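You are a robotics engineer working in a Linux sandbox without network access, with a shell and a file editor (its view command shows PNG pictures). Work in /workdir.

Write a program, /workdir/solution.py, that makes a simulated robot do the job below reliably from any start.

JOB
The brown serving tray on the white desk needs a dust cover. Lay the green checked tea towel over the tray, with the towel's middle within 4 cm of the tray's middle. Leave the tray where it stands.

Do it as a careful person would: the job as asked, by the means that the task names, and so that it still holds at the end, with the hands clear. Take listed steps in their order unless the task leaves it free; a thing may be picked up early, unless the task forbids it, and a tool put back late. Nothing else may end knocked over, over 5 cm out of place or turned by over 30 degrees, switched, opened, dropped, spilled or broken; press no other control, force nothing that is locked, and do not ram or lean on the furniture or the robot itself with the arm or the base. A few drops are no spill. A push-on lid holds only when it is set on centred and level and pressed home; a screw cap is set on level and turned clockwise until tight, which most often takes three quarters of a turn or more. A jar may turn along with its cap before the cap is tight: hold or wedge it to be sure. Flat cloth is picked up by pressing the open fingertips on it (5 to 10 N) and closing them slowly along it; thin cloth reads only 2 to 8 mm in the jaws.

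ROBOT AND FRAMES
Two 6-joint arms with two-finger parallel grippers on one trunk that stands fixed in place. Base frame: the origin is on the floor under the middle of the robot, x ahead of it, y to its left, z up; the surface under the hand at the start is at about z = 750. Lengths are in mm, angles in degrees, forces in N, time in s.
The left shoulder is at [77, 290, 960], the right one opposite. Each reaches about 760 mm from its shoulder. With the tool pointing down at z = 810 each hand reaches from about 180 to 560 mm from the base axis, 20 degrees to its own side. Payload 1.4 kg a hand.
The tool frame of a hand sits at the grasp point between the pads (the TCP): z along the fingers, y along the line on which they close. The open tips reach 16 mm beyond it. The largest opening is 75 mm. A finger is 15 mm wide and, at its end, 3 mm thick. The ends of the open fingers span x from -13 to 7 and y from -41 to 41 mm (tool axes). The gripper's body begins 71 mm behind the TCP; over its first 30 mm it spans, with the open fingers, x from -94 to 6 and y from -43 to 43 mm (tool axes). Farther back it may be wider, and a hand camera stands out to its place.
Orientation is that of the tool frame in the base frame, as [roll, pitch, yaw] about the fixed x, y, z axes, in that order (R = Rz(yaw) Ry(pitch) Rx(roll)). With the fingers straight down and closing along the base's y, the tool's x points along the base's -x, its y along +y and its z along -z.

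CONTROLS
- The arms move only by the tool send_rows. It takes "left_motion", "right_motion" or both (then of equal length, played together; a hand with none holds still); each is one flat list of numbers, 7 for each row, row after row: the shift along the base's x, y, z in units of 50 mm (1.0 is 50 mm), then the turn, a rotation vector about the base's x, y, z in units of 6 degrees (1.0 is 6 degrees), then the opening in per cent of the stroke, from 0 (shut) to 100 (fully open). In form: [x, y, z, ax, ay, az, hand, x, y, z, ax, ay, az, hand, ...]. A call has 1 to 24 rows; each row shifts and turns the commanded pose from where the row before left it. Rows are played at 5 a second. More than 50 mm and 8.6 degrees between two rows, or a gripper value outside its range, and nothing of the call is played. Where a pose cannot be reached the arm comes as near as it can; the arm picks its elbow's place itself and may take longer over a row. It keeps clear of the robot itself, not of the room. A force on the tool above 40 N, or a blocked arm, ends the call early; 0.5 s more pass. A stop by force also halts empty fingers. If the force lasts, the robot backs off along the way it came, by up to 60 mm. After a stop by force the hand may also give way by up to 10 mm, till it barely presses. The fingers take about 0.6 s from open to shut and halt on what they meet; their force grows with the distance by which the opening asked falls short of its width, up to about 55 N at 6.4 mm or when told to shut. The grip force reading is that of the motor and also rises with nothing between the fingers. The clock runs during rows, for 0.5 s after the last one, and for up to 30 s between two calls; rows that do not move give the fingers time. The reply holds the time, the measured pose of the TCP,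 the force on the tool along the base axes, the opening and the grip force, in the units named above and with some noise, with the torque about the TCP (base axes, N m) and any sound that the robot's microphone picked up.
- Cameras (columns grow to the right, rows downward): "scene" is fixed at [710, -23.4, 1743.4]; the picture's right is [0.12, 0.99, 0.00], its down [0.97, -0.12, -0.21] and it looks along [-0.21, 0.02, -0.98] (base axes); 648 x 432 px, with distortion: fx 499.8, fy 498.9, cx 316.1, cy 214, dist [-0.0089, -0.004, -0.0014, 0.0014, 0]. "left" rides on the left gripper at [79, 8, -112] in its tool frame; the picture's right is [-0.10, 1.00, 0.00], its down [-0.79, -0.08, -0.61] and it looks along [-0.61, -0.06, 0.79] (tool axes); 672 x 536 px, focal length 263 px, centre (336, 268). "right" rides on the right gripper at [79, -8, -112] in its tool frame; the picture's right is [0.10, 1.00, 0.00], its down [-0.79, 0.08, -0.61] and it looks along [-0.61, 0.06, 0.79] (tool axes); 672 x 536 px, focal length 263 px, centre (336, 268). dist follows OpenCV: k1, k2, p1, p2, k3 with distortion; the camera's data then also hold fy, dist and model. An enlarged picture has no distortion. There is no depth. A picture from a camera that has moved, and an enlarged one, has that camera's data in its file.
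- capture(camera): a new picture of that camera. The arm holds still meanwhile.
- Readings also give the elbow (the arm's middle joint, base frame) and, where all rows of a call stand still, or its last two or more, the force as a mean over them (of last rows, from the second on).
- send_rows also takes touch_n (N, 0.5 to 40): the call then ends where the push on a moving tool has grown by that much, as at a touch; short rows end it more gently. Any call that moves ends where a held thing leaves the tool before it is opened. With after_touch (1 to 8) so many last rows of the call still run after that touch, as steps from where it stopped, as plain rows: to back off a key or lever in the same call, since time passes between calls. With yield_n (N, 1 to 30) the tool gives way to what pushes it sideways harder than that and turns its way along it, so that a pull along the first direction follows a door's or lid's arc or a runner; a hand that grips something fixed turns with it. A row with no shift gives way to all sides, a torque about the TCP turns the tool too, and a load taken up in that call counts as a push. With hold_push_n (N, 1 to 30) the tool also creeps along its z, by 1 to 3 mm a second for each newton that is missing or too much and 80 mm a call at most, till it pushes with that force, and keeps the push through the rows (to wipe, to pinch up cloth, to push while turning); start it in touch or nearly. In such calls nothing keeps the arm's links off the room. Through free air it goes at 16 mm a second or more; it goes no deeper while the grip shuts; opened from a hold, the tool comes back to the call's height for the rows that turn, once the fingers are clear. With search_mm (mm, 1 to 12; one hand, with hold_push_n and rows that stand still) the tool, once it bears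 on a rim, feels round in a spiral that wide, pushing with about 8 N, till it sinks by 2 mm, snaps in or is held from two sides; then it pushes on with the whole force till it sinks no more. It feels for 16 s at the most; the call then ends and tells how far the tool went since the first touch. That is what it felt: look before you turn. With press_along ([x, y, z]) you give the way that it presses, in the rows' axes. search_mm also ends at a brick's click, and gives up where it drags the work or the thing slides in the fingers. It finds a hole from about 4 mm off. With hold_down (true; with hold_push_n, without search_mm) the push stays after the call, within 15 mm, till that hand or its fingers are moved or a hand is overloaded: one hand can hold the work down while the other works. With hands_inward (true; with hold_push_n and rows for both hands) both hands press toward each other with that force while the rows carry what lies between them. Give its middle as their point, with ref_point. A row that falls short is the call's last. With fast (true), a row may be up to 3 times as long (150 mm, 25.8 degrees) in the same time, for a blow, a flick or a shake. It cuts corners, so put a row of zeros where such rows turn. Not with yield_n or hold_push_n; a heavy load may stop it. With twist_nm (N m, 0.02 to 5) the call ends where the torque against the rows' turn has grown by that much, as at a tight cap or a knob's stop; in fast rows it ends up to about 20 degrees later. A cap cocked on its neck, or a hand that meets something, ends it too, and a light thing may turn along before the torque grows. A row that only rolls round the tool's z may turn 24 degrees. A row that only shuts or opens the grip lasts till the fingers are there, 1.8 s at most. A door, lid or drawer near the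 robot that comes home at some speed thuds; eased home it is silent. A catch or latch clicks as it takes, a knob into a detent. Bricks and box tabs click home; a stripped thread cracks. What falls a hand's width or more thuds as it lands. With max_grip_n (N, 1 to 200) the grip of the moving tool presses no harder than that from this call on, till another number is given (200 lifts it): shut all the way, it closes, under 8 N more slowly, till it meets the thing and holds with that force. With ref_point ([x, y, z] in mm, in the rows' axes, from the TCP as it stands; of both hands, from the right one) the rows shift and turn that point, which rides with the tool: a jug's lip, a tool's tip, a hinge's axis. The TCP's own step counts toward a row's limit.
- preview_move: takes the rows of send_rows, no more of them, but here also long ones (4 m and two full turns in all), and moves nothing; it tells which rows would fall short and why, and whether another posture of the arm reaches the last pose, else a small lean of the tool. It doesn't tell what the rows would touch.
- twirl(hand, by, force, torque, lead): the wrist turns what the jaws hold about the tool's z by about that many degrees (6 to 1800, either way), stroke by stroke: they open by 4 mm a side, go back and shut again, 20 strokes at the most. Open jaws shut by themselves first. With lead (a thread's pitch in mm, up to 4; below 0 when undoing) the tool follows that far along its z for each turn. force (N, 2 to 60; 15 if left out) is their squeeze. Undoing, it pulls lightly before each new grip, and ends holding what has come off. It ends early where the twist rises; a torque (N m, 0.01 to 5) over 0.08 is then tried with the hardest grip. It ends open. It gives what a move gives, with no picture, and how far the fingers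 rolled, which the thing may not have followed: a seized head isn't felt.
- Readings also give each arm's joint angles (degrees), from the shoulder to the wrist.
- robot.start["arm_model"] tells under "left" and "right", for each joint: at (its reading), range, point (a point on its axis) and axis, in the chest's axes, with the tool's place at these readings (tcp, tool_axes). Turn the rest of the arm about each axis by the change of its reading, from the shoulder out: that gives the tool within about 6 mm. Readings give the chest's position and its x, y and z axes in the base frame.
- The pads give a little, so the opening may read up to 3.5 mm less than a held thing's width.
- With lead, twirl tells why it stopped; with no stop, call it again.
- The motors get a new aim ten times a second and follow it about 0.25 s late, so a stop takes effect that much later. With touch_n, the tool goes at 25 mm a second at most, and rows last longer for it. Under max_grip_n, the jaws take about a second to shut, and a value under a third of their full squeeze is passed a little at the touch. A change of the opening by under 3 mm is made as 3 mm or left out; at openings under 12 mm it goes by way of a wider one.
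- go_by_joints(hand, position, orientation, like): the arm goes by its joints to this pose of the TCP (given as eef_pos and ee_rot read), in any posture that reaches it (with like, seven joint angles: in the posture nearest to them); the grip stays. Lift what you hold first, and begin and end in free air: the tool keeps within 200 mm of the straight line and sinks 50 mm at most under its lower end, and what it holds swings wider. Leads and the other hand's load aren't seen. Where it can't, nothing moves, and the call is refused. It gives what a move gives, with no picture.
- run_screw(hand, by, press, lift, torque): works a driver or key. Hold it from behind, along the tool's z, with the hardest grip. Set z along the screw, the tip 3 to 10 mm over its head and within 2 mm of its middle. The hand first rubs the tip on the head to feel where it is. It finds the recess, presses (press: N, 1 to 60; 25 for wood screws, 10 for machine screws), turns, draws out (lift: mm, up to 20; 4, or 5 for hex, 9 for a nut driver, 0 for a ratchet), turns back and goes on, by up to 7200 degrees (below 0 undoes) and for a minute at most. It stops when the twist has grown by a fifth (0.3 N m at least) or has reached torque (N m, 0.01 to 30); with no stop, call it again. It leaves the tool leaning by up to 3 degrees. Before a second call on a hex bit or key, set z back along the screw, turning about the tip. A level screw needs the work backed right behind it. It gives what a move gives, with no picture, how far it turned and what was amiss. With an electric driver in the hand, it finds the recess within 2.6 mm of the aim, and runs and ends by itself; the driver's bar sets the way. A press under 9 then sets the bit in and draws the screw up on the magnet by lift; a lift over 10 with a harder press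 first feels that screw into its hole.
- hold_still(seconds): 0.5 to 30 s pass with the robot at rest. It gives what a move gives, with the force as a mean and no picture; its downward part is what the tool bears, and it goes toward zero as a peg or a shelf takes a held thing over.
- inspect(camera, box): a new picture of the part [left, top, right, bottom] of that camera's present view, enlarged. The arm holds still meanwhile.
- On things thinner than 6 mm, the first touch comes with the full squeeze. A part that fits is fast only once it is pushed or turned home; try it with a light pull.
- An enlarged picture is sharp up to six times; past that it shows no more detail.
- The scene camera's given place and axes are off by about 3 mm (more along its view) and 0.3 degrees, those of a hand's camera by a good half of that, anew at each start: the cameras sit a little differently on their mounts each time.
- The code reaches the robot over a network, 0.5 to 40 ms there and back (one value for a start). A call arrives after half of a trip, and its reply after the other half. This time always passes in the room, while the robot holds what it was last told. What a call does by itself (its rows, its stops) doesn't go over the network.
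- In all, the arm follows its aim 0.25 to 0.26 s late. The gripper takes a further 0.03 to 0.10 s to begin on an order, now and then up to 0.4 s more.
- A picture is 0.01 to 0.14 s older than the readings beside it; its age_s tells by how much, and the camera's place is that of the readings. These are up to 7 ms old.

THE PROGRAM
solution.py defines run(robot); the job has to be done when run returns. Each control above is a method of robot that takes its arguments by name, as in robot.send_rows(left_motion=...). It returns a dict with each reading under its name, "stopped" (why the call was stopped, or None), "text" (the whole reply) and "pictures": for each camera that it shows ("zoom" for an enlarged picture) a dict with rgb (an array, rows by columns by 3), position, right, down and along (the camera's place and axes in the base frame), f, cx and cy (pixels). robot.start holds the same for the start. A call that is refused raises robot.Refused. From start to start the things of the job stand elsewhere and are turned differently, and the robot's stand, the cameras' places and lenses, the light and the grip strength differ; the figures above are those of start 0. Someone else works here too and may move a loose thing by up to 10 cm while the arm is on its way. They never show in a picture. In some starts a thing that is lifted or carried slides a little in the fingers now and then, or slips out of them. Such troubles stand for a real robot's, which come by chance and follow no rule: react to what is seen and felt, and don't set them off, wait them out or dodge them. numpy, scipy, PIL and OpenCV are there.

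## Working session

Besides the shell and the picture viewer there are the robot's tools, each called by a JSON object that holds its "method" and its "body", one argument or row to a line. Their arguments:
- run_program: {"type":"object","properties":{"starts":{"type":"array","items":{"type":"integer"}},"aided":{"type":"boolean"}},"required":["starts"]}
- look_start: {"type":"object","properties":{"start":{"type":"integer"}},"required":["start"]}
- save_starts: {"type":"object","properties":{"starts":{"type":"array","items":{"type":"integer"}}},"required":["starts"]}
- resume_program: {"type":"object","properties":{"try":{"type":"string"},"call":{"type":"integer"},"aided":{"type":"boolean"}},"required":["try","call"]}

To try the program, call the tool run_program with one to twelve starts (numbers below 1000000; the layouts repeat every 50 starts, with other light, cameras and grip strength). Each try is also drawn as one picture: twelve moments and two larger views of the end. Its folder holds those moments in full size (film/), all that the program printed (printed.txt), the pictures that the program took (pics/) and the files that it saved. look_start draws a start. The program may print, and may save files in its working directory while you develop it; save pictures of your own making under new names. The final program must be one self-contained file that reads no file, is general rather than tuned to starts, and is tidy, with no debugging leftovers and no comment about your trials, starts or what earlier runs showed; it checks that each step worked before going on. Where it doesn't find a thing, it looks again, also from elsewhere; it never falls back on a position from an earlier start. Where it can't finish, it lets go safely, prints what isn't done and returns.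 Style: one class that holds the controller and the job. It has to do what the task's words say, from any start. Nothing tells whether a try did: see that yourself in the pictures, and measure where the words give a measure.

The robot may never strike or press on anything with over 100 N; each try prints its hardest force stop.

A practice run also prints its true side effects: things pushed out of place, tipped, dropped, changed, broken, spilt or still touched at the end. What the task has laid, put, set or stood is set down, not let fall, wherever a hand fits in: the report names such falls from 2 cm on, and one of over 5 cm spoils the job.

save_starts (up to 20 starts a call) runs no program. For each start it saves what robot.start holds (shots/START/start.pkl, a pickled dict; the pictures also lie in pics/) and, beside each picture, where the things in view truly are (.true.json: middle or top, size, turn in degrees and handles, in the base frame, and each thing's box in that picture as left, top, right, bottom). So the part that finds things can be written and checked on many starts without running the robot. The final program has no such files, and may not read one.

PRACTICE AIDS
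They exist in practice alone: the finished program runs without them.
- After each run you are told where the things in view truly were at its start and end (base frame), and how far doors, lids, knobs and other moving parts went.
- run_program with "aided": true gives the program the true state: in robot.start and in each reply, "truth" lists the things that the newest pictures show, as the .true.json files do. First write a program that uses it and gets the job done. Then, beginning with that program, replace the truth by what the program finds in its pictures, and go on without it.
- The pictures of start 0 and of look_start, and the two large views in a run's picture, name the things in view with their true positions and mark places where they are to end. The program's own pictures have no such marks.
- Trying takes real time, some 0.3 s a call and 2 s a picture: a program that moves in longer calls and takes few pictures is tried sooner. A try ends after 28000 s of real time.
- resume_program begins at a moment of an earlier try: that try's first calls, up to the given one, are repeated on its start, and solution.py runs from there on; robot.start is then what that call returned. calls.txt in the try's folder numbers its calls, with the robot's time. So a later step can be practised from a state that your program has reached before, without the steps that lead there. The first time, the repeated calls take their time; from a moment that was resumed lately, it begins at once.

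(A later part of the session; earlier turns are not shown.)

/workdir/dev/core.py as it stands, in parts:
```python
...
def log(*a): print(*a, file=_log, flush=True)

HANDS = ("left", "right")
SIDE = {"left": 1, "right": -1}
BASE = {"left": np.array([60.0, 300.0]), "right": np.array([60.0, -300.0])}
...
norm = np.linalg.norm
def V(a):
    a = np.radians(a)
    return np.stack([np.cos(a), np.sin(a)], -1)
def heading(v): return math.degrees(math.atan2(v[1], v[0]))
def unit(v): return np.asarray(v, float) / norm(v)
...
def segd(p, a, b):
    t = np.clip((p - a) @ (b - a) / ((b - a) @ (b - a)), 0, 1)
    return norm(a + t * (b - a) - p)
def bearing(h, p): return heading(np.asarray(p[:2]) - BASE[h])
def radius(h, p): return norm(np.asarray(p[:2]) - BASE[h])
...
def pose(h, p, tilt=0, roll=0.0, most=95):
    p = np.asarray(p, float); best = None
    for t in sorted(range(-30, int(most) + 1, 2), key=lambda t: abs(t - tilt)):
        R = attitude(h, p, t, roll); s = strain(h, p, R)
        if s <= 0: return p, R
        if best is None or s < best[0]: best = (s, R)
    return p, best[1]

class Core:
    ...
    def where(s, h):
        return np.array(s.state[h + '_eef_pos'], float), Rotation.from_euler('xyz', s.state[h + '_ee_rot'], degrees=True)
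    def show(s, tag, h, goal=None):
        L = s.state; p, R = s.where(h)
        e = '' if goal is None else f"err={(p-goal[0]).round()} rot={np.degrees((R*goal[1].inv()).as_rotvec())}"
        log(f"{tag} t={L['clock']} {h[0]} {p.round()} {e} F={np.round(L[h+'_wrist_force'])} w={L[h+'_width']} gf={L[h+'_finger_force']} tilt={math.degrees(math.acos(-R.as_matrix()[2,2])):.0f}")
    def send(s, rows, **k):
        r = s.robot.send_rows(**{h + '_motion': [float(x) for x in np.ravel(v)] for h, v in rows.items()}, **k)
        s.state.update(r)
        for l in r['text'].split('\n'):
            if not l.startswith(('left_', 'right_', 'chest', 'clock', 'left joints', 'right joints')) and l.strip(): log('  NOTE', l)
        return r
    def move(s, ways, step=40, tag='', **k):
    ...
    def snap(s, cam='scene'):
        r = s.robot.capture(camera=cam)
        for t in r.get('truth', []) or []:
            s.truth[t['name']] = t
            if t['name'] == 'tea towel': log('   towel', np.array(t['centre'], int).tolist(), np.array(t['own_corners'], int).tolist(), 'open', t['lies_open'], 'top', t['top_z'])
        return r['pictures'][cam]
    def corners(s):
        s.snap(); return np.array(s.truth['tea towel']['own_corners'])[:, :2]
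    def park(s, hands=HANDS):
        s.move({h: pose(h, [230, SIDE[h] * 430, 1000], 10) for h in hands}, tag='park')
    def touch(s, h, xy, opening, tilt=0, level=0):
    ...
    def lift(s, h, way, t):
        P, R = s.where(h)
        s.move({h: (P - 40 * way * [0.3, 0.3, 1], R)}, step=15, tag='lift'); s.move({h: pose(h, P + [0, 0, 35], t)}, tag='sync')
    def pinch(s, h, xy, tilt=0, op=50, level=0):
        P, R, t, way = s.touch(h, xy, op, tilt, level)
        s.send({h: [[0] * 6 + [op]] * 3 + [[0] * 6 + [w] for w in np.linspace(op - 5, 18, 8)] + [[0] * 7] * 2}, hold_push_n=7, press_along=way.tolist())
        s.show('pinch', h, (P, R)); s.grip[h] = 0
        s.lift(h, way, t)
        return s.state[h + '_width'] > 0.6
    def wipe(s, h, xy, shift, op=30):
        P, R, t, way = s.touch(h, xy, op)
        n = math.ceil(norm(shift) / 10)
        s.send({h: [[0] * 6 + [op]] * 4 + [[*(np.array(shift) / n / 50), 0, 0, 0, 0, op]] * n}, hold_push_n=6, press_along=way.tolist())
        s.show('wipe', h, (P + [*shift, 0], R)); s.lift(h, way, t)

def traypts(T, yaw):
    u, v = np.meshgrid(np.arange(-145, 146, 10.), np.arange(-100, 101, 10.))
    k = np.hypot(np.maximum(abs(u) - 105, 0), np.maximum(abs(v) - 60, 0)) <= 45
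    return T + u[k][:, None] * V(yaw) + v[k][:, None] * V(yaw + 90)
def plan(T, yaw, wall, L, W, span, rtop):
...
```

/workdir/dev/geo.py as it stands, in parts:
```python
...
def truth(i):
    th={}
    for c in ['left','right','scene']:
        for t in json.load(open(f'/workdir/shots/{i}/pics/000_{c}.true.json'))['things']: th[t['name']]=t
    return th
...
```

```bash
cd /workdir; cat dev/rep.py; cat dev/mont.py; cut -c1-170 runs/013_start22/log.txt; ls runs/013_start22/pics
```

```text
import sys,glob,re,os
sys.path.insert(0,'/workdir/dev'); from mont import mont
run=sys.argv[1]; fs=[]
for d in sorted(glob.glob(f'/workdir/runs/{run}_start*'),key=lambda s:int(s.split('start')[1])):
    p=sorted(glob.glob(d+'/pics/*scene.png')); fs+=[p[int(i)] for i in sys.argv[3].split(',')]
mont(fs,'/workdir/pics/m.png',int(sys.argv[2]),1600//int(sys.argv[2]))
import sys,cv2,numpy as np,glob,os
def mont(files,out,cols=3,w=560,gain=1.7):
    ims=[]
    for f in files:
        im=cv2.imread(f); h=int(w*0.75)
        sc=min(w/im.shape[1],h/im.shape[0]); im=cv2.resize(im,None,fx=sc,fy=sc,interpolation=cv2.INTER_AREA)
        c=np.zeros((h,w,3),np.uint8); c[:im.shape[0],:im.shape[1]]=cv2.convertScaleAbs(im,alpha=gain)
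        cv2.putText(c,'/'.join(f.split('/')[-3::2])[:-4],(4,16),0,.5,(0,255,255),1); ims.append(c)
    while len(ims)%cols: ims.append(np.zeros_like(ims[0]))
    cv2.imwrite(out,np.vstack([np.hstack(ims[i:i+cols]) for i in range(0,len(ims),cols)]))
if __name__=='__main__':
    cols=int(sys.argv[1]); w=int(sys.argv[2])
    mont(sys.argv[3:],'/workdir/pics/m.png',cols,w)
park t=2.4 l [ 228.  431. 1000.] err=[-2.  1.  0.] rot=[0.  0.6 0.1] F=[ 1. -1. -1.] w=74.9 gf=0.0 tilt=10
park t=2.4 r [ 230. -433.  997.] err=[ 0. -3. -3.] rot=[-0.2  0.3 -0.2] F=[2. 0. 0.] w=74.9 gf=0.1 tilt=10
   towel [550, 171, 751] [[337, 307, 752], [350, 12, 751], [766, 35, 754], [748, 332, 752]] open 0.99 top 762.0
plan [ 522. -255.] -78.0 10 [ 522. -255.] 0.999 0 0
above t=6.5 l [635.  74. 817.] err=[4. 5. 4.] rot=[-0.6 -0.9  0.4] F=[-15.   6.  -0.] w=22.1 gf=0.1 tilt=35
near t=7.8 l [632.  65. 775.] err=[ 1. -4.  5.] rot=[-0.4 -0.5 -0.5] F=[-3.  1.  3.] w=22.1 gf=0.0 tilt=35
near t=8.5 l [632.  66. 765.] err=[ 1. -3. -0.] rot=[-0.2 -0.4 -0.4] F=[ 9. -4.  0.] w=22.1 gf=0.1 tilt=34
wipe t=12.1 l [571. 108. 759.] err=[ 29. -16.  -4.] rot=[ -3.9 -10.9  -0.6] F=[ 3. -2.  5.] w=22.1 gf=0.0 tilt=46
lift t=13.2 l [546. 119. 762.] err=[-29.  12. -34.] rot=[2.5 6.9 0.1] F=[ 4. -2. -1.] w=22.1 gf=0.0 tilt=38
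sync t=14.1 l [552. 117. 783.] err=[-20.   8. -11.] rot=[ 1.4  4.8 -0.1] F=[-6.  3.  2.] w=22.1 gf=0.1 tilt=29
aside t=16.0 l [404. 303. 894.] err=[ 4.  3. -6.] rot=[0.2 0.3 0.6] F=[ 5. -1.  2.] w=22.1 gf=0.0 tilt=10
   towel [527, 174, 755] [[334, 303, 752], [360, 6, 751], [637, 20, 754], [745, 297, 752]] open 0.82 top 782.0
   towel [527, 174, 755] [[334, 303, 752], [360, 6, 751], [637, 20, 754], [745, 297, 752]] open 0.82 top 782.0
after wipe 609.9418592339931
above t=18.4 l [607.  57. 825.] err=[-4. -1. 11.] rot=[-0.2 -0.4  0.3] F=[-10.   5.   1.] w=37.2 gf=0.1 tilt=30
near t=19.8 l [611.  56. 768.] err=[-0. -2. -2.] rot=[ 0.3 -0.  -0.1] F=[ 4. -2.  1.] w=37.2 gf=0.0 tilt=30
near t=20.5 l [612.  56. 767.] err=[ 0. -2.  1.] rot=[ 0.3 -0.2 -0.2] F=[-4.  1.  2.] w=37.2 gf=0.1 tilt=30
pinch t=30.2 l [634.  49. 760.] err=[23. -9. -3.] rot=[ -4.3 -10.7  -0.5] F=[ 0. -1. 10.] w=6.5 gf=25.1 tilt=42
lift t=31.4 l [622.  55. 762.] err=[-16.   8. -35.] rot=[1.4 3.3 0. ] F=[-3.  0.  3.] w=6.5 gf=25.4 tilt=38
sync t=32.1 l [602.  62. 767.] err=[-32.  13. -29.] rot=[ 3.2  7.5 -0.2] F=[-12.   4.   1.] w=6.5 gf=24.4 tilt=28
   towel [526, 170, 755] [[334, 303, 752], [359, 6, 751], [626, 32, 752], [744, 282, 752]] open 0.8 top 783.0
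   towel [526, 170, 755] [[334, 303, 752], [359, 6, 751], [626, 32, 752], [744, 282, 752]] open 0.8 top 783.0
above t=35.5 r [385.  42. 820.] err=[-0.  2.  7.] rot=[ 0.2  0.2 -0.5] F=[-4. -4.  0.] w=37.9 gf=0.1 tilt=30
near t=36.8 r [388.  43. 773.] err=[3. 4. 3.] rot=[ 0.4 -0.3  0.1] F=[-3. -3.  2.] w=37.9 gf=0.0 tilt=30
near t=37.6 r [389.  46. 772.] err=[4. 6. 6.] rot=[ 1.3 -1.1  0.4] F=[1. 1. 3.] w=37.9 gf=0.0 tilt=32
pinch t=52.3 r [398.  59. 769.] err=[13. 19.  5.] rot=[ 6.2 -5.2  1. ] F=[-3. -2. 11.] w=2.2 gf=8.9 tilt=38
lift t=53.4 r [386.  44. 771.] err=[-15. -18. -35.] rot=[-3.9  3.5 -0.1] F=[ 2.  3. -1.] w=2.2 gf=9.8 tilt=33
sync t=54.2 r [390.  47. 800.] err=[ -8. -12.  -3.] rot=[-2.3  1.5  0.1] F=[-3. -3. -0.] w=2.2 gf=9.7 tilt=27
   towel [519, 163, 758] [[323, 280, 752], [369, 10, 766], [626, 32, 751], [736, 284, 752]] open 0.75 top 797.0
   towel [519, 163, 758] [[323, 280, 752], [369, 10, 767], [626, 32, 751], [736, 284, 752]] open 0.75 top 797.0
span 212.6439512424466 -85.90094522333419
lift t=59.0 l [ 501.  163. 1064.] err=[ 1. -5. -6.] rot=[-0.4  0.5 -1. ] F=[ 6. -2.  2.] w=1.9 gf=57.4 tilt=60
lift t=59.0 r [ 492. -164. 1063.] err=[-8.  4. -7.] rot=[0.5 1.  0.4] F=[-6. -0. -4.] w=2.2 gf=9.6 tilt=59
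   towel [502, -10, 949] [[538, -189, 825], [526, -193, 1029], [539, 162, 1075], [487, 180, 799]] open 0.13 top 1079.0
out t=62.5 l [ 631.  -68. 1076.] err=[-7. -3.  6.] rot=[-0.7 -0.3 -0.1] F=[-13.   6.  -5.] w=1.9 gf=56.4 tilt=67
out t=62.5 r [ 702. -379. 1073.] err=[ 6. 15.  3.] rot=[ 0.2 -0.4  1.5] F=[-17.   4.  -6.] w=2.2 gf=10.1 tilt=60
   towel [674, -237, 963] [[724, -400, 836], [732, -408, 1035], [665, -80, 1089], [638, -49, 811]] open 0.12 top 1089.0
   towel [674, -237, 963] [[724, -400, 836], [732, -408, 1035], [665, -80, 1089], [638, -49, 811]] open 0.12 top 1089.0
   towel [674, -237, 963] [[723, -399, 836], [732, -408, 1035], [665, -80, 1089], [639, -49, 811]] open 0.12 top 1089.0
touch t=66.6 l [ 637.  -71. 1012.] err=[-1. -7. 12.] rot=[-1.5 -1.3 -0.4] F=[ 4. -5.  2.] w=1.9 gf=57.1 tilt=60
touch t=66.6 r [ 697. -390.  999.] err=[ 1.  4. -1.] rot=[0.3 0.4 0.8] F=[-9.  4. -2.] w=2.4 gf=10.5 tilt=52
   towel [672, -241, 893] [[711, -404, 760], [722, -418, 955], [673, -85, 1019], [642, -46, 751]] open 0.13 top 1019.0
lay t=72.7 l [ 407. -116.  801.] err=[18. -8.  6.] rot=[-3.2 -2.7  0.7] F=[ 2. -4.  1.] w=1.9 gf=57.3 tilt=24
lay t=72.7 r [ 441. -441.  792.] err=[-6. -3. -3.] rot=[ 0.2  1.8 -0. ] F=[3. 3. 0.] w=2.4 gf=9.4 tilt=18
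   towel [508, -286, 766] [[639, -490, 754], [452, -467, 751], [437, -134, 775], [591, -87, 751]] open 0.69 top 800.0
   towel [503, -285, 761] [[640, -490, 754], [465, -458, 751], [350, -95, 756], [591, -87, 751]] open 0.79 top 782.0
up t=76.4 l [ 352. -113.  872.] err=[ 2.  3. -8.] rot=[1.1 0.6 0.1] F=[ 6. -6.  0.] w=44.9 gf=0.1 tilt=33
up t=76.4 r [ 413. -451.  880.] err=[ 5. -6. -0.] rot=[-0.8  0.1  0.2] F=[ 5. -1.  1.] w=45.4 gf=0.0 tilt=34
park t=79.9 l [ 229.  426. 1006.] err=[-1. -4.  6.] rot=[-0.5 -0.6 -0.2] F=[-1. -2. -4.] w=44.9 gf=0.0 tilt=10
park t=79.9 r [ 230. -429.  998.] err=[-0.  1. -2.] rot=[-0.3  0.5 -0.1] F=[ 1. -0. -3.] w=45.4 gf=0.1 tilt=10
   towel [502, -286, 761] [[640, -490, 754], [455, -469, 764], [350, -95, 757], [591, -87, 751]] open 0.8 top 783.0
RESULT err [-20. -31.] vs plan [-25. -27.] open 0.8
000_left.json
000_left.png
000_right.json
000_right.png
000_scene.json
000_scene.png
002_scene.json
002_scene.png
012_scene.json
012_scene.png
013_left.json
013_left.png
021_scene.json
021_scene.png
022_left.json
022_left.png
031_scene.json
031_scene.png
032_right.json
032_right.png
034_scene.json
034_scene.png
038_scene.json
038_scene.png
039_left.json
039_left.png
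040_right.json
040_right.png
042_scene.json
042_scene.png
046_scene.json
046_scene.png
048_scene.json
048_scene.png
052_scene.json
052_scene.png
```

View /workdir/runs/013_start22/film.png

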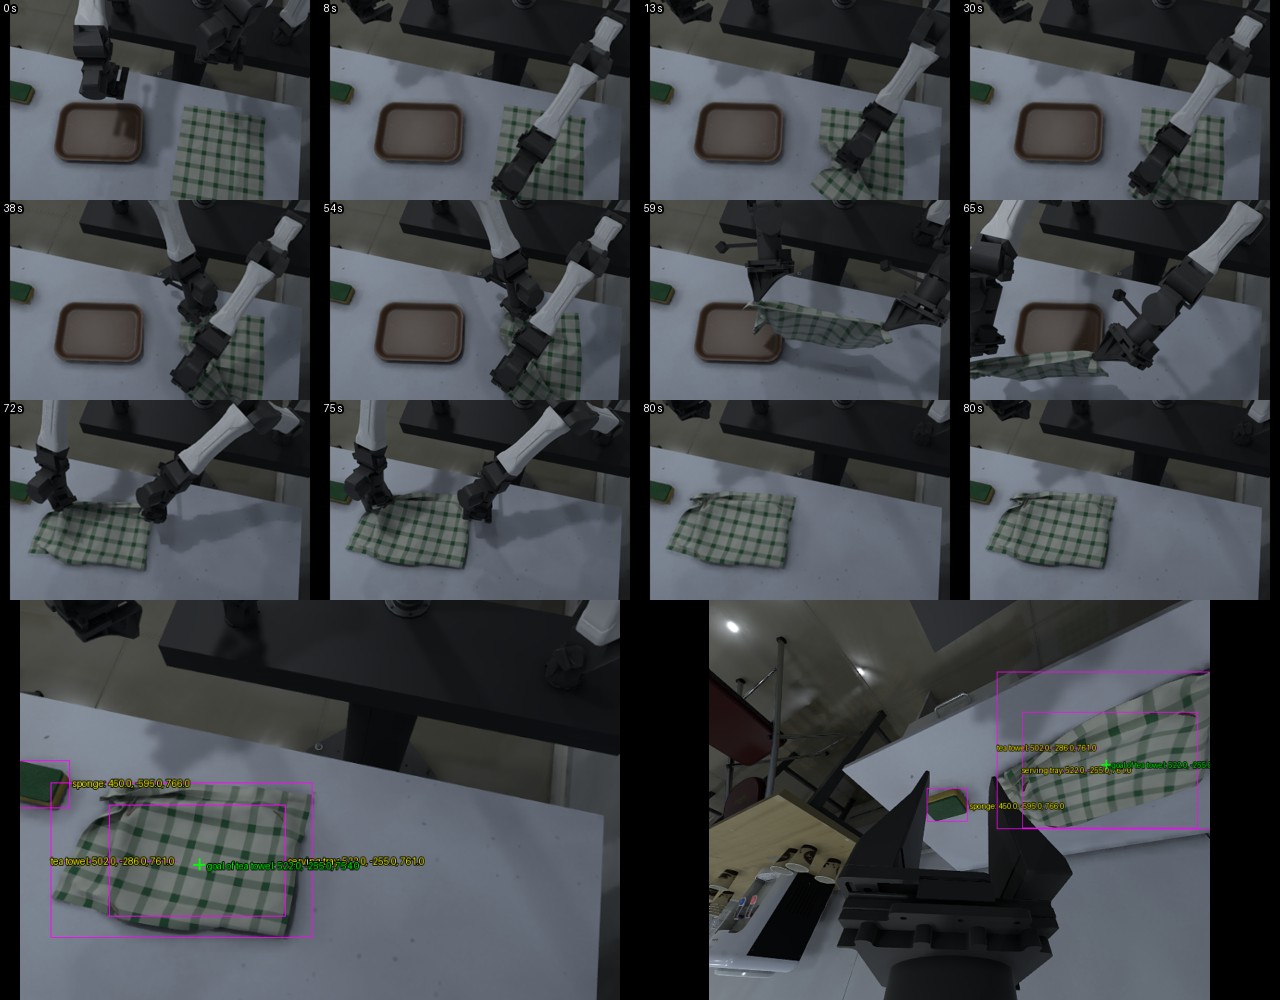

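```bash
cd /workdir; python3 dev/mont.py 4 400 $(for s in 12 23 21; do ls runs/013_start$s/pics/*scene.png | sed -n '6p;7p;9p;11p'; done) runs/013_start14/pics/012_scene.png runs/013_start14/pics/022_left.png runs/013_start14/pics/032_right.png runs/013_start30/pics/0[12]?_left.png; for s in 14 30; do grep -E "^(pinch|wipe|after)|NOTE" runs/013_start$s/log.txt | cut -c1-170; done; grep -h -E "RESULT|span|^pinch" runs/013_start{12,23,21}/log.txt | cut -c1-150
```

```text
wipe t=12.6 l [562. 166. 762.] err=[ 38. -15.  -2.] rot=[ -3.3 -13.7  -0.5] F=[ 4. -3.  7.] w=22.8 gf=0.0 tilt=48
after wipe 606.5277749136444
pinch t=25.4 l [641.  92. 765.] err=[17. -7.  1.] rot=[-2.5 -7.8 -0.1] F=[ 4. -1.  9.] w=1.8 gf=58.3 tilt=38
pinch t=38.2 r [433. 118. 768.] err=[12. 19.  4.] rot=[ 6.4 -5.3  0.4] F=[0. 1. 9.] w=0.0 gf=44.9 tilt=38
wipe t=11.4 l [623. 187. 772.] err=[ 36. -14.   9.] rot=[ -2.8 -11.3  -0.6] F=[ 5. -2.  7.] w=22.1 gf=0.1 tilt=46
after wipe 616.7804161107989
pinch t=24.4 l [670. 145. 772.] err=[20. -8.  8.] rot=[-2.5 -8.3 -0.5] F=[ 2. -1. 10.] w=0.0 gf=38.5 tilt=41
pinch t=25.8 l [656. 138. 757.] err=[20. -6. -7.] rot=[-2.7 -9.8 -0.3] F=[ 3. -1.  7.] w=2.0 gf=54.1 tilt=40
pinch t=42.0 r [442. 163. 769.] err=[16. 22.  5.] rot=[ 7.9 -6.7  0.5] F=[ 1.  2. 10.] w=2.4 gf=7.4 tilt=40
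span 212.6060206108943 -89.56880754220182
RESULT err [-17.  -9.] vs plan [-18.  -6.] open 0.66
pinch t=30.4 l [667. 150. 759.] err=[24. -8. -4.] rot=[ -2.9 -11.3  -0.3] F=[-2.  0.  9.] w=1.8 gf=53.0 tilt=42
pinch t=48.1 r [400. 161. 755.] err=[15. 23. -9.] rot=[ 9.5 -6.9  0.7] F=[-1. -1. 10.] w=1.8 gf=53.4 tilt=42
span 256.5406985255946 -84.36274328680356
RESULT err [-23.  -9.] vs plan [-14. -17.] open 0.66
pinch t=25.2 l [647. 108. 759.] err=[18. -8. -5.] rot=[-2.7 -8.6 -0.6] F=[ 2. -0.  8.] w=1.4 gf=56.7 tilt=39
pinch t=36.0 r [344. 103. 778.] err=[ 9. 16. 14.] rot=[ 4.5 -2.5  0.4] F=[ 0. -0.  9.] w=1.8 gf=56.6 tilt=35
span 289.5551933569833 -85.34481378096201
RESULT err [ -6. -30.] vs plan [-18. -25.] open 0.76
```

View /workdir/pics/m.png

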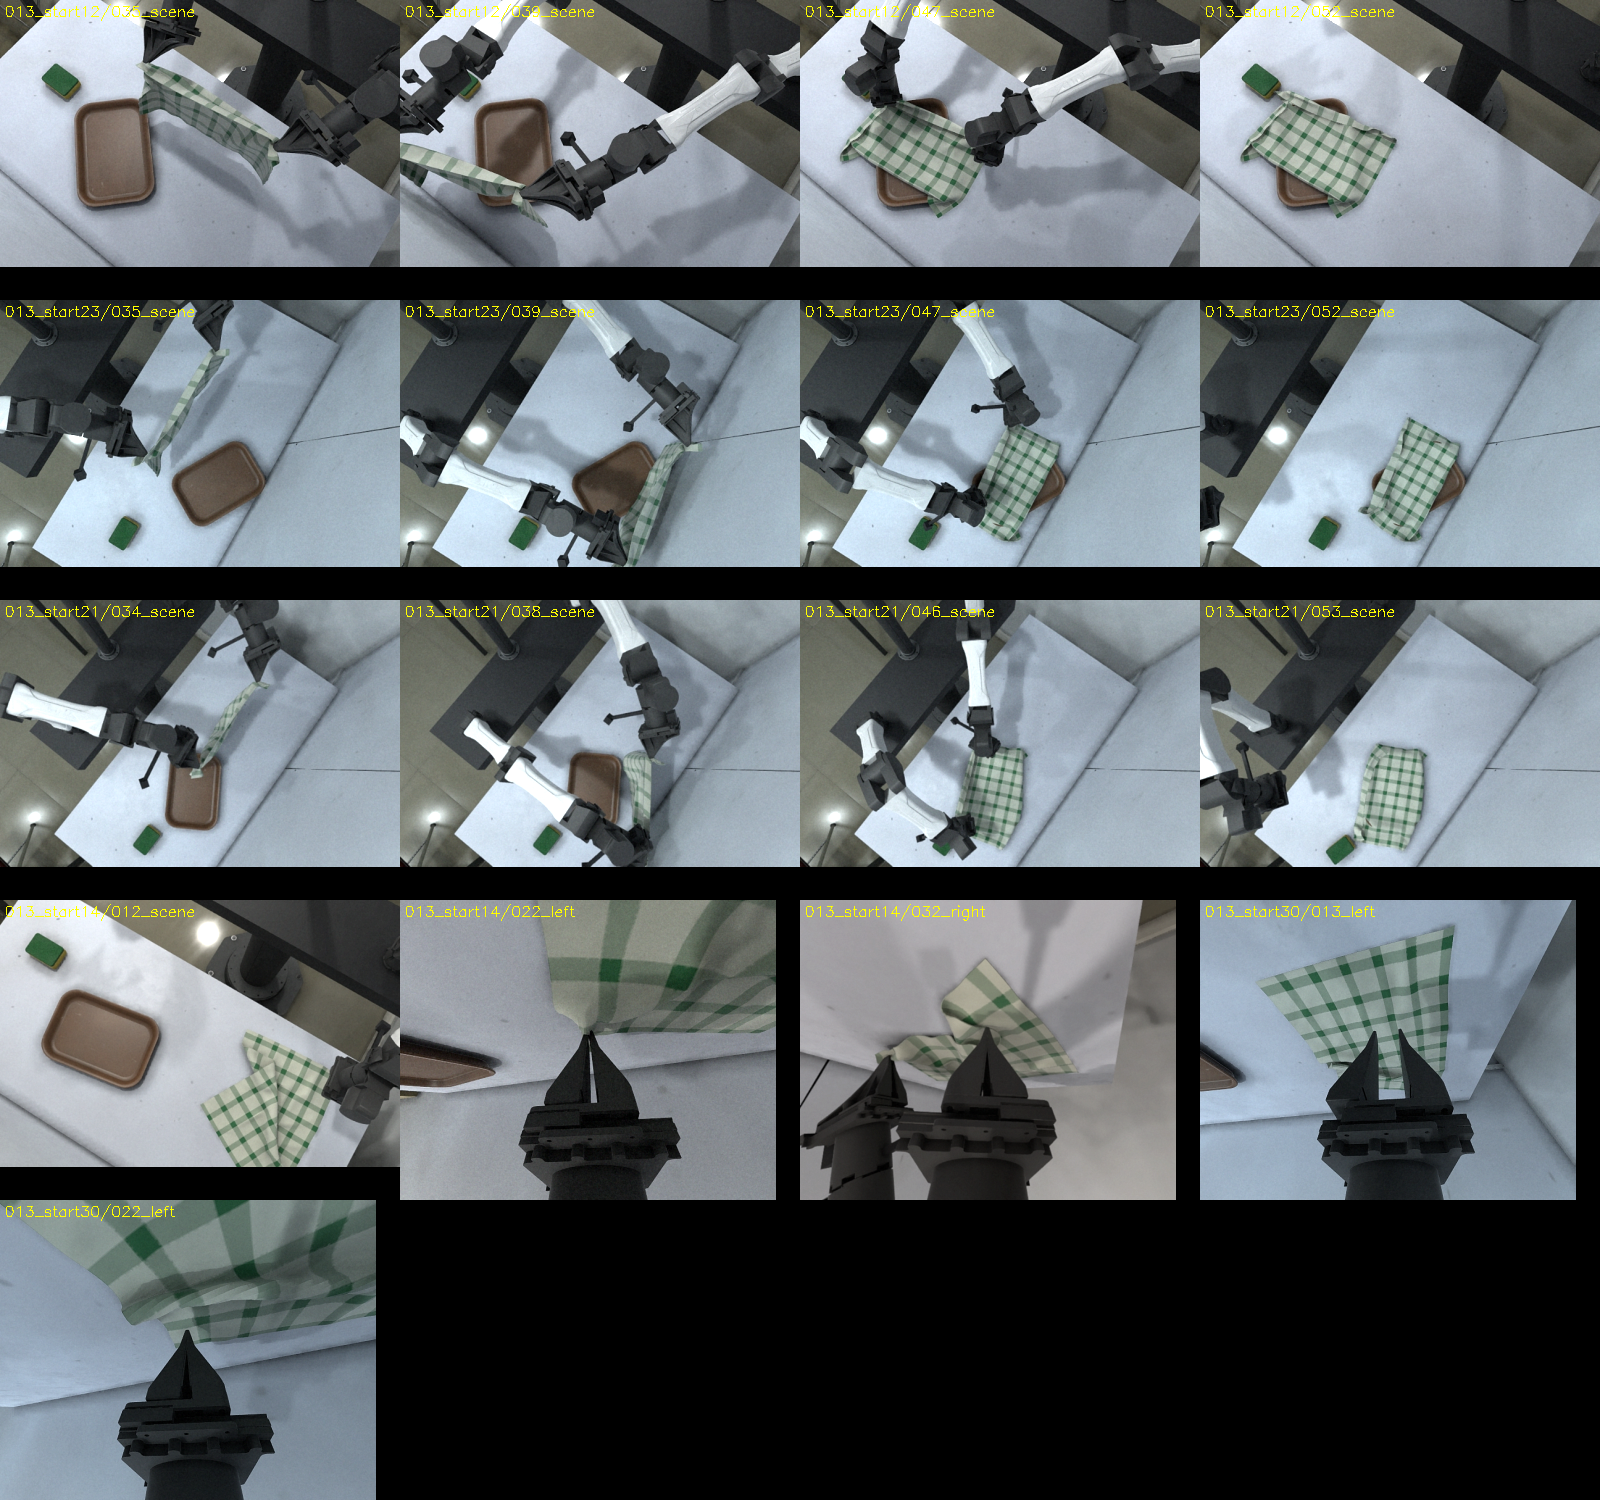

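```bash
cd /workdir; cat > dev/e9.py <<'E'
def run(robot):
    d = Core(robot); d.park(); c = d.corners(); seed = int(abs(robot.start['left_eef_pos'][0] * 10))
    h = 'left'; tilt = 0 if seed % 2 else 30; op = (50, 85)[(seed // 2) % 2]
    xy = c.mean(0); xy[0] = 490 if tilt == 0 else 590
    for i, level in enumerate((0, 4, -4, 8, -8, 0)):
        P, R, t, way = d.touch(h, xy + [0, 0], op, tilt, level)
        if i == 0: d.snap('left')
        d.send({h: [[0] * 6 + [op]] * 3 + [[0] * 6 + [w] for w in np.linspace(op - 5, 18, 8)] + [[0] * 7] * 2}, hold_push_n=7, press_along=way.tolist())
        d.show('pinch', h, (P, R)); yz = math.degrees(math.asin(d.where(h)[1].as_matrix()[2, 1]))
        log('TRIAL', tilt, op, level, 'yz', round(yz, 1), 'w', d.state[h + '_width'], 'M', d.state[h + '_moment'], 't', d.state['clock'])
        d.snap('left')
        d.send({h: [[0] * 6 + [w] for w in np.linspace(18, op, 6)]}, hold_push_n=7, press_along=way.tolist())
        d.lift(h, way, t)
E
cat dev/core.py dev/e9.py > solution.py
```

```text
(no output)
```

{"method": "run_program", "body": {
  "starts": [30,14,7,12,23,22,21,1,2,3,4,5],
  "aided": true
}}

```text
start 30: the program ran to its end; ended at 106 s after 51 calls; force stops 0; side effects: none; picture: runs/014_start30/film.png
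truly, at the start (base frame, mm): tea towel middle [550.0, 271.0, 751.0], its own corners [[337.0, 407.0, 752.0], [350.0, 112.0, 751.0], [766.0, 135.0, 754.0], [748.0, 432.0, 752.0]], 99% lying open; tray top [491.0, -260.0, 754.0], turned -92.0 degrees; serving tray middle [491.0, -260.0, 761.0], turned -92.0 degrees
truly, at the end (base frame, mm): tea towel middle [534.0, 273.0, 754.0], its own corners [[343.0, 414.0, 752.0], [363.0, 122.0, 751.0], [738.0, 132.0, 754.0], [709.0, 428.0, 752.0]], 85% lying open; tray top [491.0, -260.0, 754.0], turned -92.0 degrees; sponge middle [450.0, -563.0, 766.0]; serving tray middle [491.0, -260.0, 761.0], turned -92.0 degrees

start 14: the program ran to its end; ended at 124 s after 51 calls; force stops 0; side effects: none; picture: runs/014_start14/film.png
truly, at the start (base frame, mm): tea towel middle [600.0, 221.0, 751.0], its own corners [[387.0, 357.0, 752.0], [400.0, 62.0, 751.0], [816.0, 85.0, 754.0], [798.0, 381.0, 752.0]], 99% lying open; tray top [630.0, -271.0, 754.0], turned 99.0 degrees; serving tray middle [630.0, -271.0, 761.0], turned 99.0 degrees; sponge middle [500.0, -543.0, 766.0]
truly, at the end (base frame, mm): tea towel middle [635.0, 221.0, 753.0], its own corners [[459.0, 365.0, 752.0], [453.0, 68.0, 751.0], [841.0, 91.0, 754.0], [803.0, 387.0, 752.0]], 88% lying open; tray top [630.0, -271.0, 754.0], turned 99.0 degrees; sponge middle [500.0, -543.0, 766.0]

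start 7: the program ran to its end; ended at 121 s after 51 calls; force stops 0; side effects: none; picture: runs/014_start7/film.png
truly, at the start (base frame, mm): tea towel middle [600.0, 171.0, 751.0], its own corners [[387.0, 307.0, 752.0], [400.0, 12.0, 751.0], [816.0, 35.0, 754.0], [798.0, 331.0, 752.0]], 99% lying open; tray top [766.0, -185.0, 754.0], turned -81.0 degrees
truly, at the end (base frame, mm): tea towel middle [629.0, 175.0, 753.0], its own corners [[430.0, 303.0, 752.0], [474.0, 9.0, 751.0], [819.0, 37.0, 754.0], [800.0, 335.0, 752.0]], 85% lying open; tray top [766.0, -185.0, 754.0], turned -81.0 degrees; serving tray middle [766.0, -185.0, 761.0], turned -81.0 degrees; sponge middle [577.0, -550.0, 766.0]

start 12: the program ran to its end; ended at 96 s after 51 calls; force stops 0; side effects: none; picture: runs/014_start12/film.png
truly, at the start (base frame, mm): tea towel middle [600.0, 271.0, 751.0], its own corners [[387.0, 407.0, 752.0], [400.0, 112.0, 751.0], [816.0, 135.0, 754.0], [798.0, 431.0, 752.0]], 99% lying open; tray top [673.0, -188.0, 754.0], turned -135.0 degrees; serving tray middle [673.0, -188.0, 761.0], turned -135.0 degrees
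truly, at the end (base frame, mm): tea towel middle [583.0, 270.0, 753.0], its own corners [[364.0, 365.0, 752.0], [376.0, 143.0, 751.0], [794.0, 133.0, 754.0], [773.0, 430.0, 752.0]], 88% lying open; tray top [673.0, -188.0, 754.0], turned -135.0 degrees; sponge middle [606.0, -450.0, 766.0]

start 23: the program ran to its end; ended at 91 s after 51 calls; force stops 0; side effects: none; picture: runs/014_start23/film.png
truly, at the start (base frame, mm): tea towel middle [550.0, 271.0, 751.0], its own corners [[337.0, 407.0, 752.0], [350.0, 112.0, 751.0], [766.0, 135.0, 754.0], [748.0, 432.0, 752.0]], 99% lying open; tray top [714.0, -136.0, 754.0], turned 61.0 degrees; serving tray middle [714.0, -136.0, 761.0], turned 61.0 degrees
truly, at the end (base frame, mm): tea towel middle [540.0, 273.0, 752.0], its own corners [[336.0, 413.0, 752.0], [341.0, 118.0, 751.0], [753.0, 137.0, 754.0], [732.0, 434.0, 752.0]], 96% lying open; tray top [714.0, -136.0, 754.0], turned 61.0 degrees; sponge middle [518.0, -450.0, 766.0]

start 22: the program ran to its end; ended at 86 s after 51 calls; force stops 0; side effects: none; picture: runs/014_start22/film.png
truly, at the start (base frame, mm): tea towel middle [550.0, 171.0, 751.0], its own corners [[337.0, 307.0, 752.0], [350.0, 12.0, 751.0], [766.0, 35.0, 754.0], [748.0, 332.0, 752.0]], 99% lying open; tray top [522.0, -255.0, 754.0], turned -78.0 degrees; serving tray middle [522.0, -255.0, 761.0], turned -78.0 degrees; sponge middle [450.0, -595.0, 766.0]
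truly, at the end (base frame, mm): tea towel middle [542.0, 167.0, 753.0], its own corners [[349.0, 311.0, 752.0], [353.0, 15.0, 751.0], [757.0, 35.0, 754.0], [718.0, 330.0, 752.0]], 91% lying open; tray top [522.0, -255.0, 754.0], turned -78.0 degrees; sponge middle [450.0, -595.0, 766.0]; serving tray middle [522.0, -255.0, 761.0], turned -78.0 degrees

start 21: the program ran to its end; ended at 108 s after 51 calls; force stops 0; side effects: towel is still touched; picture: runs/014_start21/film.png
truly, at the start (base frame, mm): tea towel middle [500.0, 221.0, 751.0], its own corners [[287.0, 357.0, 752.0], [300.0, 62.0, 751.0], [716.0, 85.0, 754.0], [698.0, 382.0, 752.0]], 99% lying open; tray top [556.0, -239.0, 754.0], turned -58.0 degrees; serving tray middle [556.0, -239.0, 761.0], turned -58.0 degrees
truly, at the end (base frame, mm): tea towel middle [587.0, 208.0, 754.0], its own corners [[387.0, 337.0, 752.0], [437.0, 44.0, 751.0], [787.0, 88.0, 754.0], [702.0, 371.0, 752.0]], 79% lying open; tray top [556.0, -239.0, 754.0], turned -58.0 degrees; sponge middle [524.0, -500.0, 766.0]; serving tray middle [556.0, -239.0, 761.0], turned -58.0 degrees

start 1: the program ran to its end; ended at 84 s after 51 calls; force stops 0; side effects: none; picture: runs/014_start1/film.png
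truly, at the start (base frame, mm): tea towel middle [550.0, 221.0, 751.0], its own corners [[337.0, 357.0, 752.0], [350.0, 62.0, 751.0], [766.0, 85.0, 754.0], [748.0, 382.0, 752.0]], 99% lying open; tray top [434.0, -147.0, 754.0], turned -41.0 degrees; serving tray middle [434.0, -147.0, 761.0], turned -41.0 degrees; sponge middle [346.0, -500.0, 766.0]
truly, at the end (base frame, mm): tea towel middle [543.0, 219.0, 753.0], its own corners [[349.0, 362.0, 752.0], [357.0, 67.0, 751.0], [760.0, 88.0, 754.0], [716.0, 383.0, 752.0]], 90% lying open; tray top [434.0, -147.0, 754.0], turned -41.0 degrees; sponge middle [346.0, -500.0, 766.0]; serving tray middle [434.0, -147.0, 761.0], turned -41.0 degrees

start 2: the program ran to its end; ended at 115 s after 51 calls; force stops 0; side effects: towel is still touched; picture: runs/014_start2/film.png
truly, at the start (base frame, mm): tea towel middle [500.0, 221.0, 751.0], its own corners [[287.0, 357.0, 752.0], [300.0, 62.0, 751.0], [716.0, 85.0, 754.0], [698.0, 382.0, 752.0]], 99% lying open; tray top [542.0, -125.0, 754.0], turned -49.0 degrees; serving tray middle [542.0, -125.0, 761.0], turned -49.0 degrees; sponge middle [400.0, -405.0, 766.0]
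truly, at the end (base frame, mm): tea towel middle [573.0, 214.0, 754.0], its own corners [[375.0, 352.0, 752.0], [400.0, 55.0, 751.0], [783.0, 88.0, 754.0], [717.0, 378.0, 752.0]], 85% lying open; tray top [542.0, -125.0, 754.0], turned -49.0 degrees; sponge middle [400.0, -405.0, 766.0]; serving tray middle [542.0, -125.0, 761.0], turned -49.0 degrees

start 3: the program ran to its end; ended at 149 s after 51 calls; force stops 0; side effects: none; picture: runs/014_start3/film.png
truly, at the start (base frame, mm): tea towel middle [550.0, 171.0, 751.0], its own corners [[337.0, 307.0, 752.0], [350.0, 12.0, 751.0], [766.0, 35.0, 754.0], [748.0, 332.0, 752.0]], 99% lying open; tray top [653.0, -265.0, 754.0], turned 21.0 degrees; serving tray middle [653.0, -265.0, 761.0], turned 21.0 degrees
truly, at the end (base frame, mm): tea towel middle [539.0, 177.0, 754.0], its own corners [[338.0, 321.0, 752.0], [363.0, 27.0, 751.0], [743.0, 31.0, 754.0], [725.0, 328.0, 752.0]], 89% lying open; tray top [653.0, -265.0, 754.0], turned 21.0 degrees

start 4: the program ran to its end; ended at 91 s after 51 calls; force stops 0; side effects: none; picture: runs/014_start4/film.png
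truly, at the start (base frame, mm): tea towel middle [500.0, 221.0, 751.0], its own corners [[287.0, 357.0, 752.0], [300.0, 62.0, 751.0], [716.0, 85.0, 754.0], [698.0, 382.0, 752.0]], 99% lying open; tray top [404.0, -186.0, 754.0], turned -106.0 degrees; serving tray middle [404.0, -186.0, 761.0], turned -106.0 degrees; sponge middle [400.0, -432.0, 766.0]
truly, at the end (base frame, mm): tea towel middle [492.0, 221.0, 754.0], its own corners [[292.0, 361.0, 752.0], [310.0, 65.0, 751.0], [699.0, 84.0, 754.0], [664.0, 379.0, 752.0]], 88% lying open; tray top [404.0, -186.0, 754.0], turned -106.0 degrees; sponge middle [400.0, -432.0, 766.0]; serving tray middle [404.0, -186.0, 761.0], turned -106.0 degrees

start 5: the program ran to its end; ended at 94 s after 51 calls; force stops 0; side effects: none; picture: runs/014_start5/film.png
truly, at the start (base frame, mm): tea towel middle [500.0, 221.0, 751.0], its own corners [[287.0, 357.0, 752.0], [300.0, 62.0, 751.0], [716.0, 85.0, 754.0], [698.0, 382.0, 752.0]], 99% lying open; tray top [407.0, -136.0, 754.0], turned -138.0 degrees; serving tray middle [407.0, -136.0, 761.0], turned -138.0 degrees
truly, at the end (base frame, mm): tea towel middle [493.0, 224.0, 754.0], its own corners [[289.0, 362.0, 752.0], [322.0, 67.0, 751.0], [694.0, 81.0, 754.0], [673.0, 377.0, 752.0]], 88% lying open; tray top [407.0, -136.0, 754.0], turned -138.0 degrees; sponge middle [284.0, -500.0, 766.0]; serving tray middle [407.0, -136.0, 761.0], turned -138.0 degrees
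```

```bash
cd /workdir; for d in runs/014_start*; do echo $d $(grep TRIAL $d/log.txt | head -1 | cut -d' ' -f2,3) : $(grep TRIAL $d/log.txt | awk '{printf "[%s yz%s w=%s] ", $4,$6,$8}'); done
```

```text
runs/014_start1 0 50 : [0 yz0.8 w=0.0] [4 yz-4.5 w=1.8] [-4 yz3.3 w=4.3] [8 yz-8.7 w=2.2] [-8 yz7.8 w=2.2] [0 yz0.5 w=2.5]
runs/014_start12 0 50 : [0 yz-0.3 w=3.6] [4 yz-3.8 w=2.8] [-4 yz3.7 w=1.6] [8 yz-8.1 w=2.0] [-8 yz8.2 w=3.2] [0 yz-0.4 w=2.0]
runs/014_start14 30 85 : [0 yz0.8 w=2.1] [4 yz-2.5 w=2.8] [-4 yz2.9 w=2.1] [8 yz-6.0 w=2.3] [-8 yz6.3 w=2.3] [0 yz1.0 w=2.3]
runs/014_start2 30 85 : [0 yz-0.7 w=2.1] [4 yz-2.6 w=2.5] [-4 yz3.2 w=2.1] [8 yz-6.6 w=2.1] [-8 yz6.3 w=2.7] [0 yz-0.8 w=2.9]
runs/014_start21 30 85 : [0 yz-0.5 w=1.8] [4 yz-2.8 w=2.2] [-4 yz2.9 w=2.2] [8 yz-5.4 w=2.2] [-8 yz6.4 w=4.0] [0 yz-0.7 w=3.6]
runs/014_start22 0 50 : [0 yz0.7 w=3.1] [4 yz-4.2 w=1.9] [-4 yz3.3 w=2.4] [8 yz-8.7 w=3.1] [-8 yz7.8 w=1.9] [0 yz0.6 w=2.2]
runs/014_start23 0 50 : [0 yz-0.8 w=1.8] [4 yz-3.6 w=1.8] [-4 yz4.0 w=1.8] [8 yz-8.0 w=4.7] [-8 yz9.0 w=2.2] [0 yz-0.6 w=2.2]
runs/014_start3 0 50 : [0 yz-0.8 w=0.0] [4 yz-3.5 w=1.8] [-4 yz4.2 w=2.7] [8 yz-7.7 w=2.4] [-8 yz8.8 w=4.8] [0 yz-0.4 w=2.7]
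runs/014_start30 0 85 : [0 yz-0.4 w=3.0] [4 yz-3.6 w=2.9] [-4 yz4.3 w=3.4] [8 yz-7.9 w=2.1] [-8 yz8.9 w=2.6] [0 yz-0.4 w=2.7]
runs/014_start4 0 50 : [0 yz0.7 w=1.9] [4 yz-3.9 w=1.9] [-4 yz3.7 w=2.2] [8 yz-8.5 w=1.9] [-8 yz8.0 w=2.2] [0 yz0.9 w=2.6]
runs/014_start5 0 50 : [0 yz-0.8 w=2.0] [4 yz-3.5 w=2.4] [-4 yz3.6 w=2.0] [8 yz-8.5 w=2.0] [-8 yz8.7 w=2.4] [0 yz-0.3 w=2.0]
runs/014_start7 30 85 : [0 yz-0.7 w=2.2] [4 yz-2.7 w=2.7] [-4 yz3.4 w=2.0] [8 yz-5.9 w=2.7] [-8 yz6.9 w=2.6] [0 yz0.0 w=4.2]
```

```bash
cd /workdir
python3 - <<'E'
s=open('/workdir/dev/core.py').read()
s=s.replace('''    def pinch(s, h, xy, tilt=0, op=50, level=0):
        P, R, t, way = s.touch(h, xy, op, tilt, level)
        s.send({h: [[0] * 6 + [op]] * 3 + [[0] * 6 + [w] for w in np.linspace(op - 5, 18, 8)] + [[0] * 7] * 2}, hold_push_n=7, press_along=way.tolist())
        s.show('pinch', h, (P, R)); s.grip[h] = 0
''','''    def pinch(s, h, xy, tilt=0, op=70, level=0):
        P, R, t, way = s.touch(h, xy, op, tilt, level)
        for k in range(3):
            s.send({h: [[0] * 6 + [op]] * 3 + [[0] * 6 + [w] for w in np.linspace(op - 5, 18, 9)] + [[0] * 7] * 2}, hold_push_n=7, press_along=way.tolist())
            s.show('pinch', h, (P, R))
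            if s.state[h + '_width'] > 0.6: break
        s.grip[h] = 0
''')
s+='''
def plan_away(T, yaw, wall, span):
    P = traypts(T, yaw); best = []; L, W = 295, 417
    for n in range(-45, 61, 5):
        e, s = V(n), V(n + 90)
        for du in range(-140, 1, 10):
            for dv in range(-40, 121, 10):
                C = T + du * e + dv * s
                E = {h: C + (L / 2 - 45) * e + SIDE[h] * span / 2 * s for h in HANDS}
                if any(radius(h, E[h]) > 745 or E[h][0] > wall - 45 for h in E): continue
                S = {h: E[h] - 200 * e for h in E}
                if any(not 170 < radius(h, S[h]) < 765 or S[h][0] < 200 for h in S): continue
                if min(min(segd(X['left'], BASE['right'], X['right']), segd(X['right'], BASE['left'], X['left'])) for X in (E, S)) < 170: continue
                a = (P - C) @ e; b = (P - C) @ s
                f = lambda x: 1 / (1 + np.exp(-x / 7))
                cov = np.mean(f(L / 2 - 15 - abs(a)) * f(W / 2 - 15 - abs(b)))
                err = norm(C - T)
                best.append((cov - 0.002 * err - 0.004 * max(err - 20, 0) - 0.0004 * abs(n - 10), n, tuple(C), round(cov, 3), round(err)))
    return max(best)
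'''
open('/workdir/dev/core.py','w').write(s)
E
cat > dev/e10.py <<'E'
def inset(c, k, h):
    e1, e2 = unit(c[(k + 1) % 4] - c[k]), unit(c[k - 1] - c[k]); y = V(bearing(h, c[k]) + 90)
    return c[k] + sum(e * (22 + 18 * abs(e @ y)) for e in (e1, e2))
def pair(M, z, n, w, roll, tilt=None, most=95):
    t = np.interp(z, [790, 1050], [20, 45]) if tilt is None else tilt
    return {h: pose(h, [*(np.array(M) + SIDE[h] * w / 2 * V(n + 90)), z], t, roll, most) for h in HANDS}
def run(robot):
    d = Core(robot); d.park(); c = d.corners(); wall = c.mean(0)[0] + 300; c0 = c.copy()
    T = np.array(d.truth['tray']['top'][:2]); yaw = d.truth['tray']['yaw']; w = 335
    sc, n, C, cov, err = plan_away(T, yaw, wall, w); C = np.array(C); log('plan', T, yaw, n, C, cov, err)
    g = inset(c, 2, 'left')
    if radius('left', g) > 625:
        q = g.copy()
        while radius('left', q) > 625: q += unit(c[1] - c[2])
        need = radius('left', g) - 595
        d.wipe('left', q, -need * V(bearing('left', q) - 10))
        d.move({'left': pose('left', [400, 300, 900], 10)}, tag='aside'); c = d.corners()
        g = inset(c, 2, 'left'); log('after wipe', radius('left', g))
    ok = d.pinch('left', g - 8 * V(bearing('left', g))); c = d.corners()
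    if not ok: return
    g = inset(c, 1, 'right')
    ok = d.pinch('right', g - 5 * V(bearing('right', g)), tilt=20); d.corners()
    if not ok: return
    a, b = d.where('left')[0][:2], d.where('right')[0][:2]; M = (a + b) / 2; n0 = heading(a - b) - 90; w0 = norm(a - b)
    log('span', w0, n0); roll = ROLL
    M2 = np.array([450, 0.])
    d.move([pair(M + (M2 - M) * s, 800 + 260 * min(1, 1.5 * s), n0 * (1 - s) , w0 + (w - w0) * s, roll * s) for s in np.linspace(0, 1, 7)[1:]], step=25, tag='lift'); d.snap()
    e = V(n); end = C + (295 / 2 - 45) * e; top = end - 200 * e
    d.move([pair(M2 + (top - M2) * s, 1060, n * min(1, 1.5 * s), w, roll) for s in np.linspace(0, 1, 6)[1:]], step=25, tag='out')
    robot.hold_still(seconds=1); d.snap()
    z1 = 985; z2 = 805
    d.move([pair(top, z, n, w, roll) for z in np.linspace(1060, z1, 4)[1:]], step=15, tag='touch'); d.snap()
    d.move([pair(top + (end - top) * s, z1 + (z2 - z1) * s, n, w, roll, most=95 - 15 * s) for s in np.linspace(0, 1, 9)[1:]], step=15, tag='lay'); d.snap()
    d.send({h: [[0] * 6 + [x] for x in (20, 35, 50, 50)] for h in HANDS}); d.grip = {h: 50 for h in HANDS}; d.snap()
    up = {}
    for h in HANDS:
        p, R = d.where(h); up[h] = pose(h, p - 45 * R.as_matrix()[:, 2] + [0, 0, 45], math.degrees(math.acos(-R.as_matrix()[2, 2])), roll)
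    d.move(up, step=15, tag='up'); d.move(pair(top, 980, n, w + 100, roll / 2), tag='up')
    d.park(); d.snap(); t = d.truth['tea towel']
    log('RESULT err', (np.array(t['centre'][:2]) - T).round(), 'vs plan', ((np.array(t['centre'][:2]) - C) @ np.array([e, V(n + 90)]).T).round(), 'open', t['lies_open'])
ROLL = 90
E
cat dev/core.py dev/e10.py > solution.py
```

```text
(no output)
```

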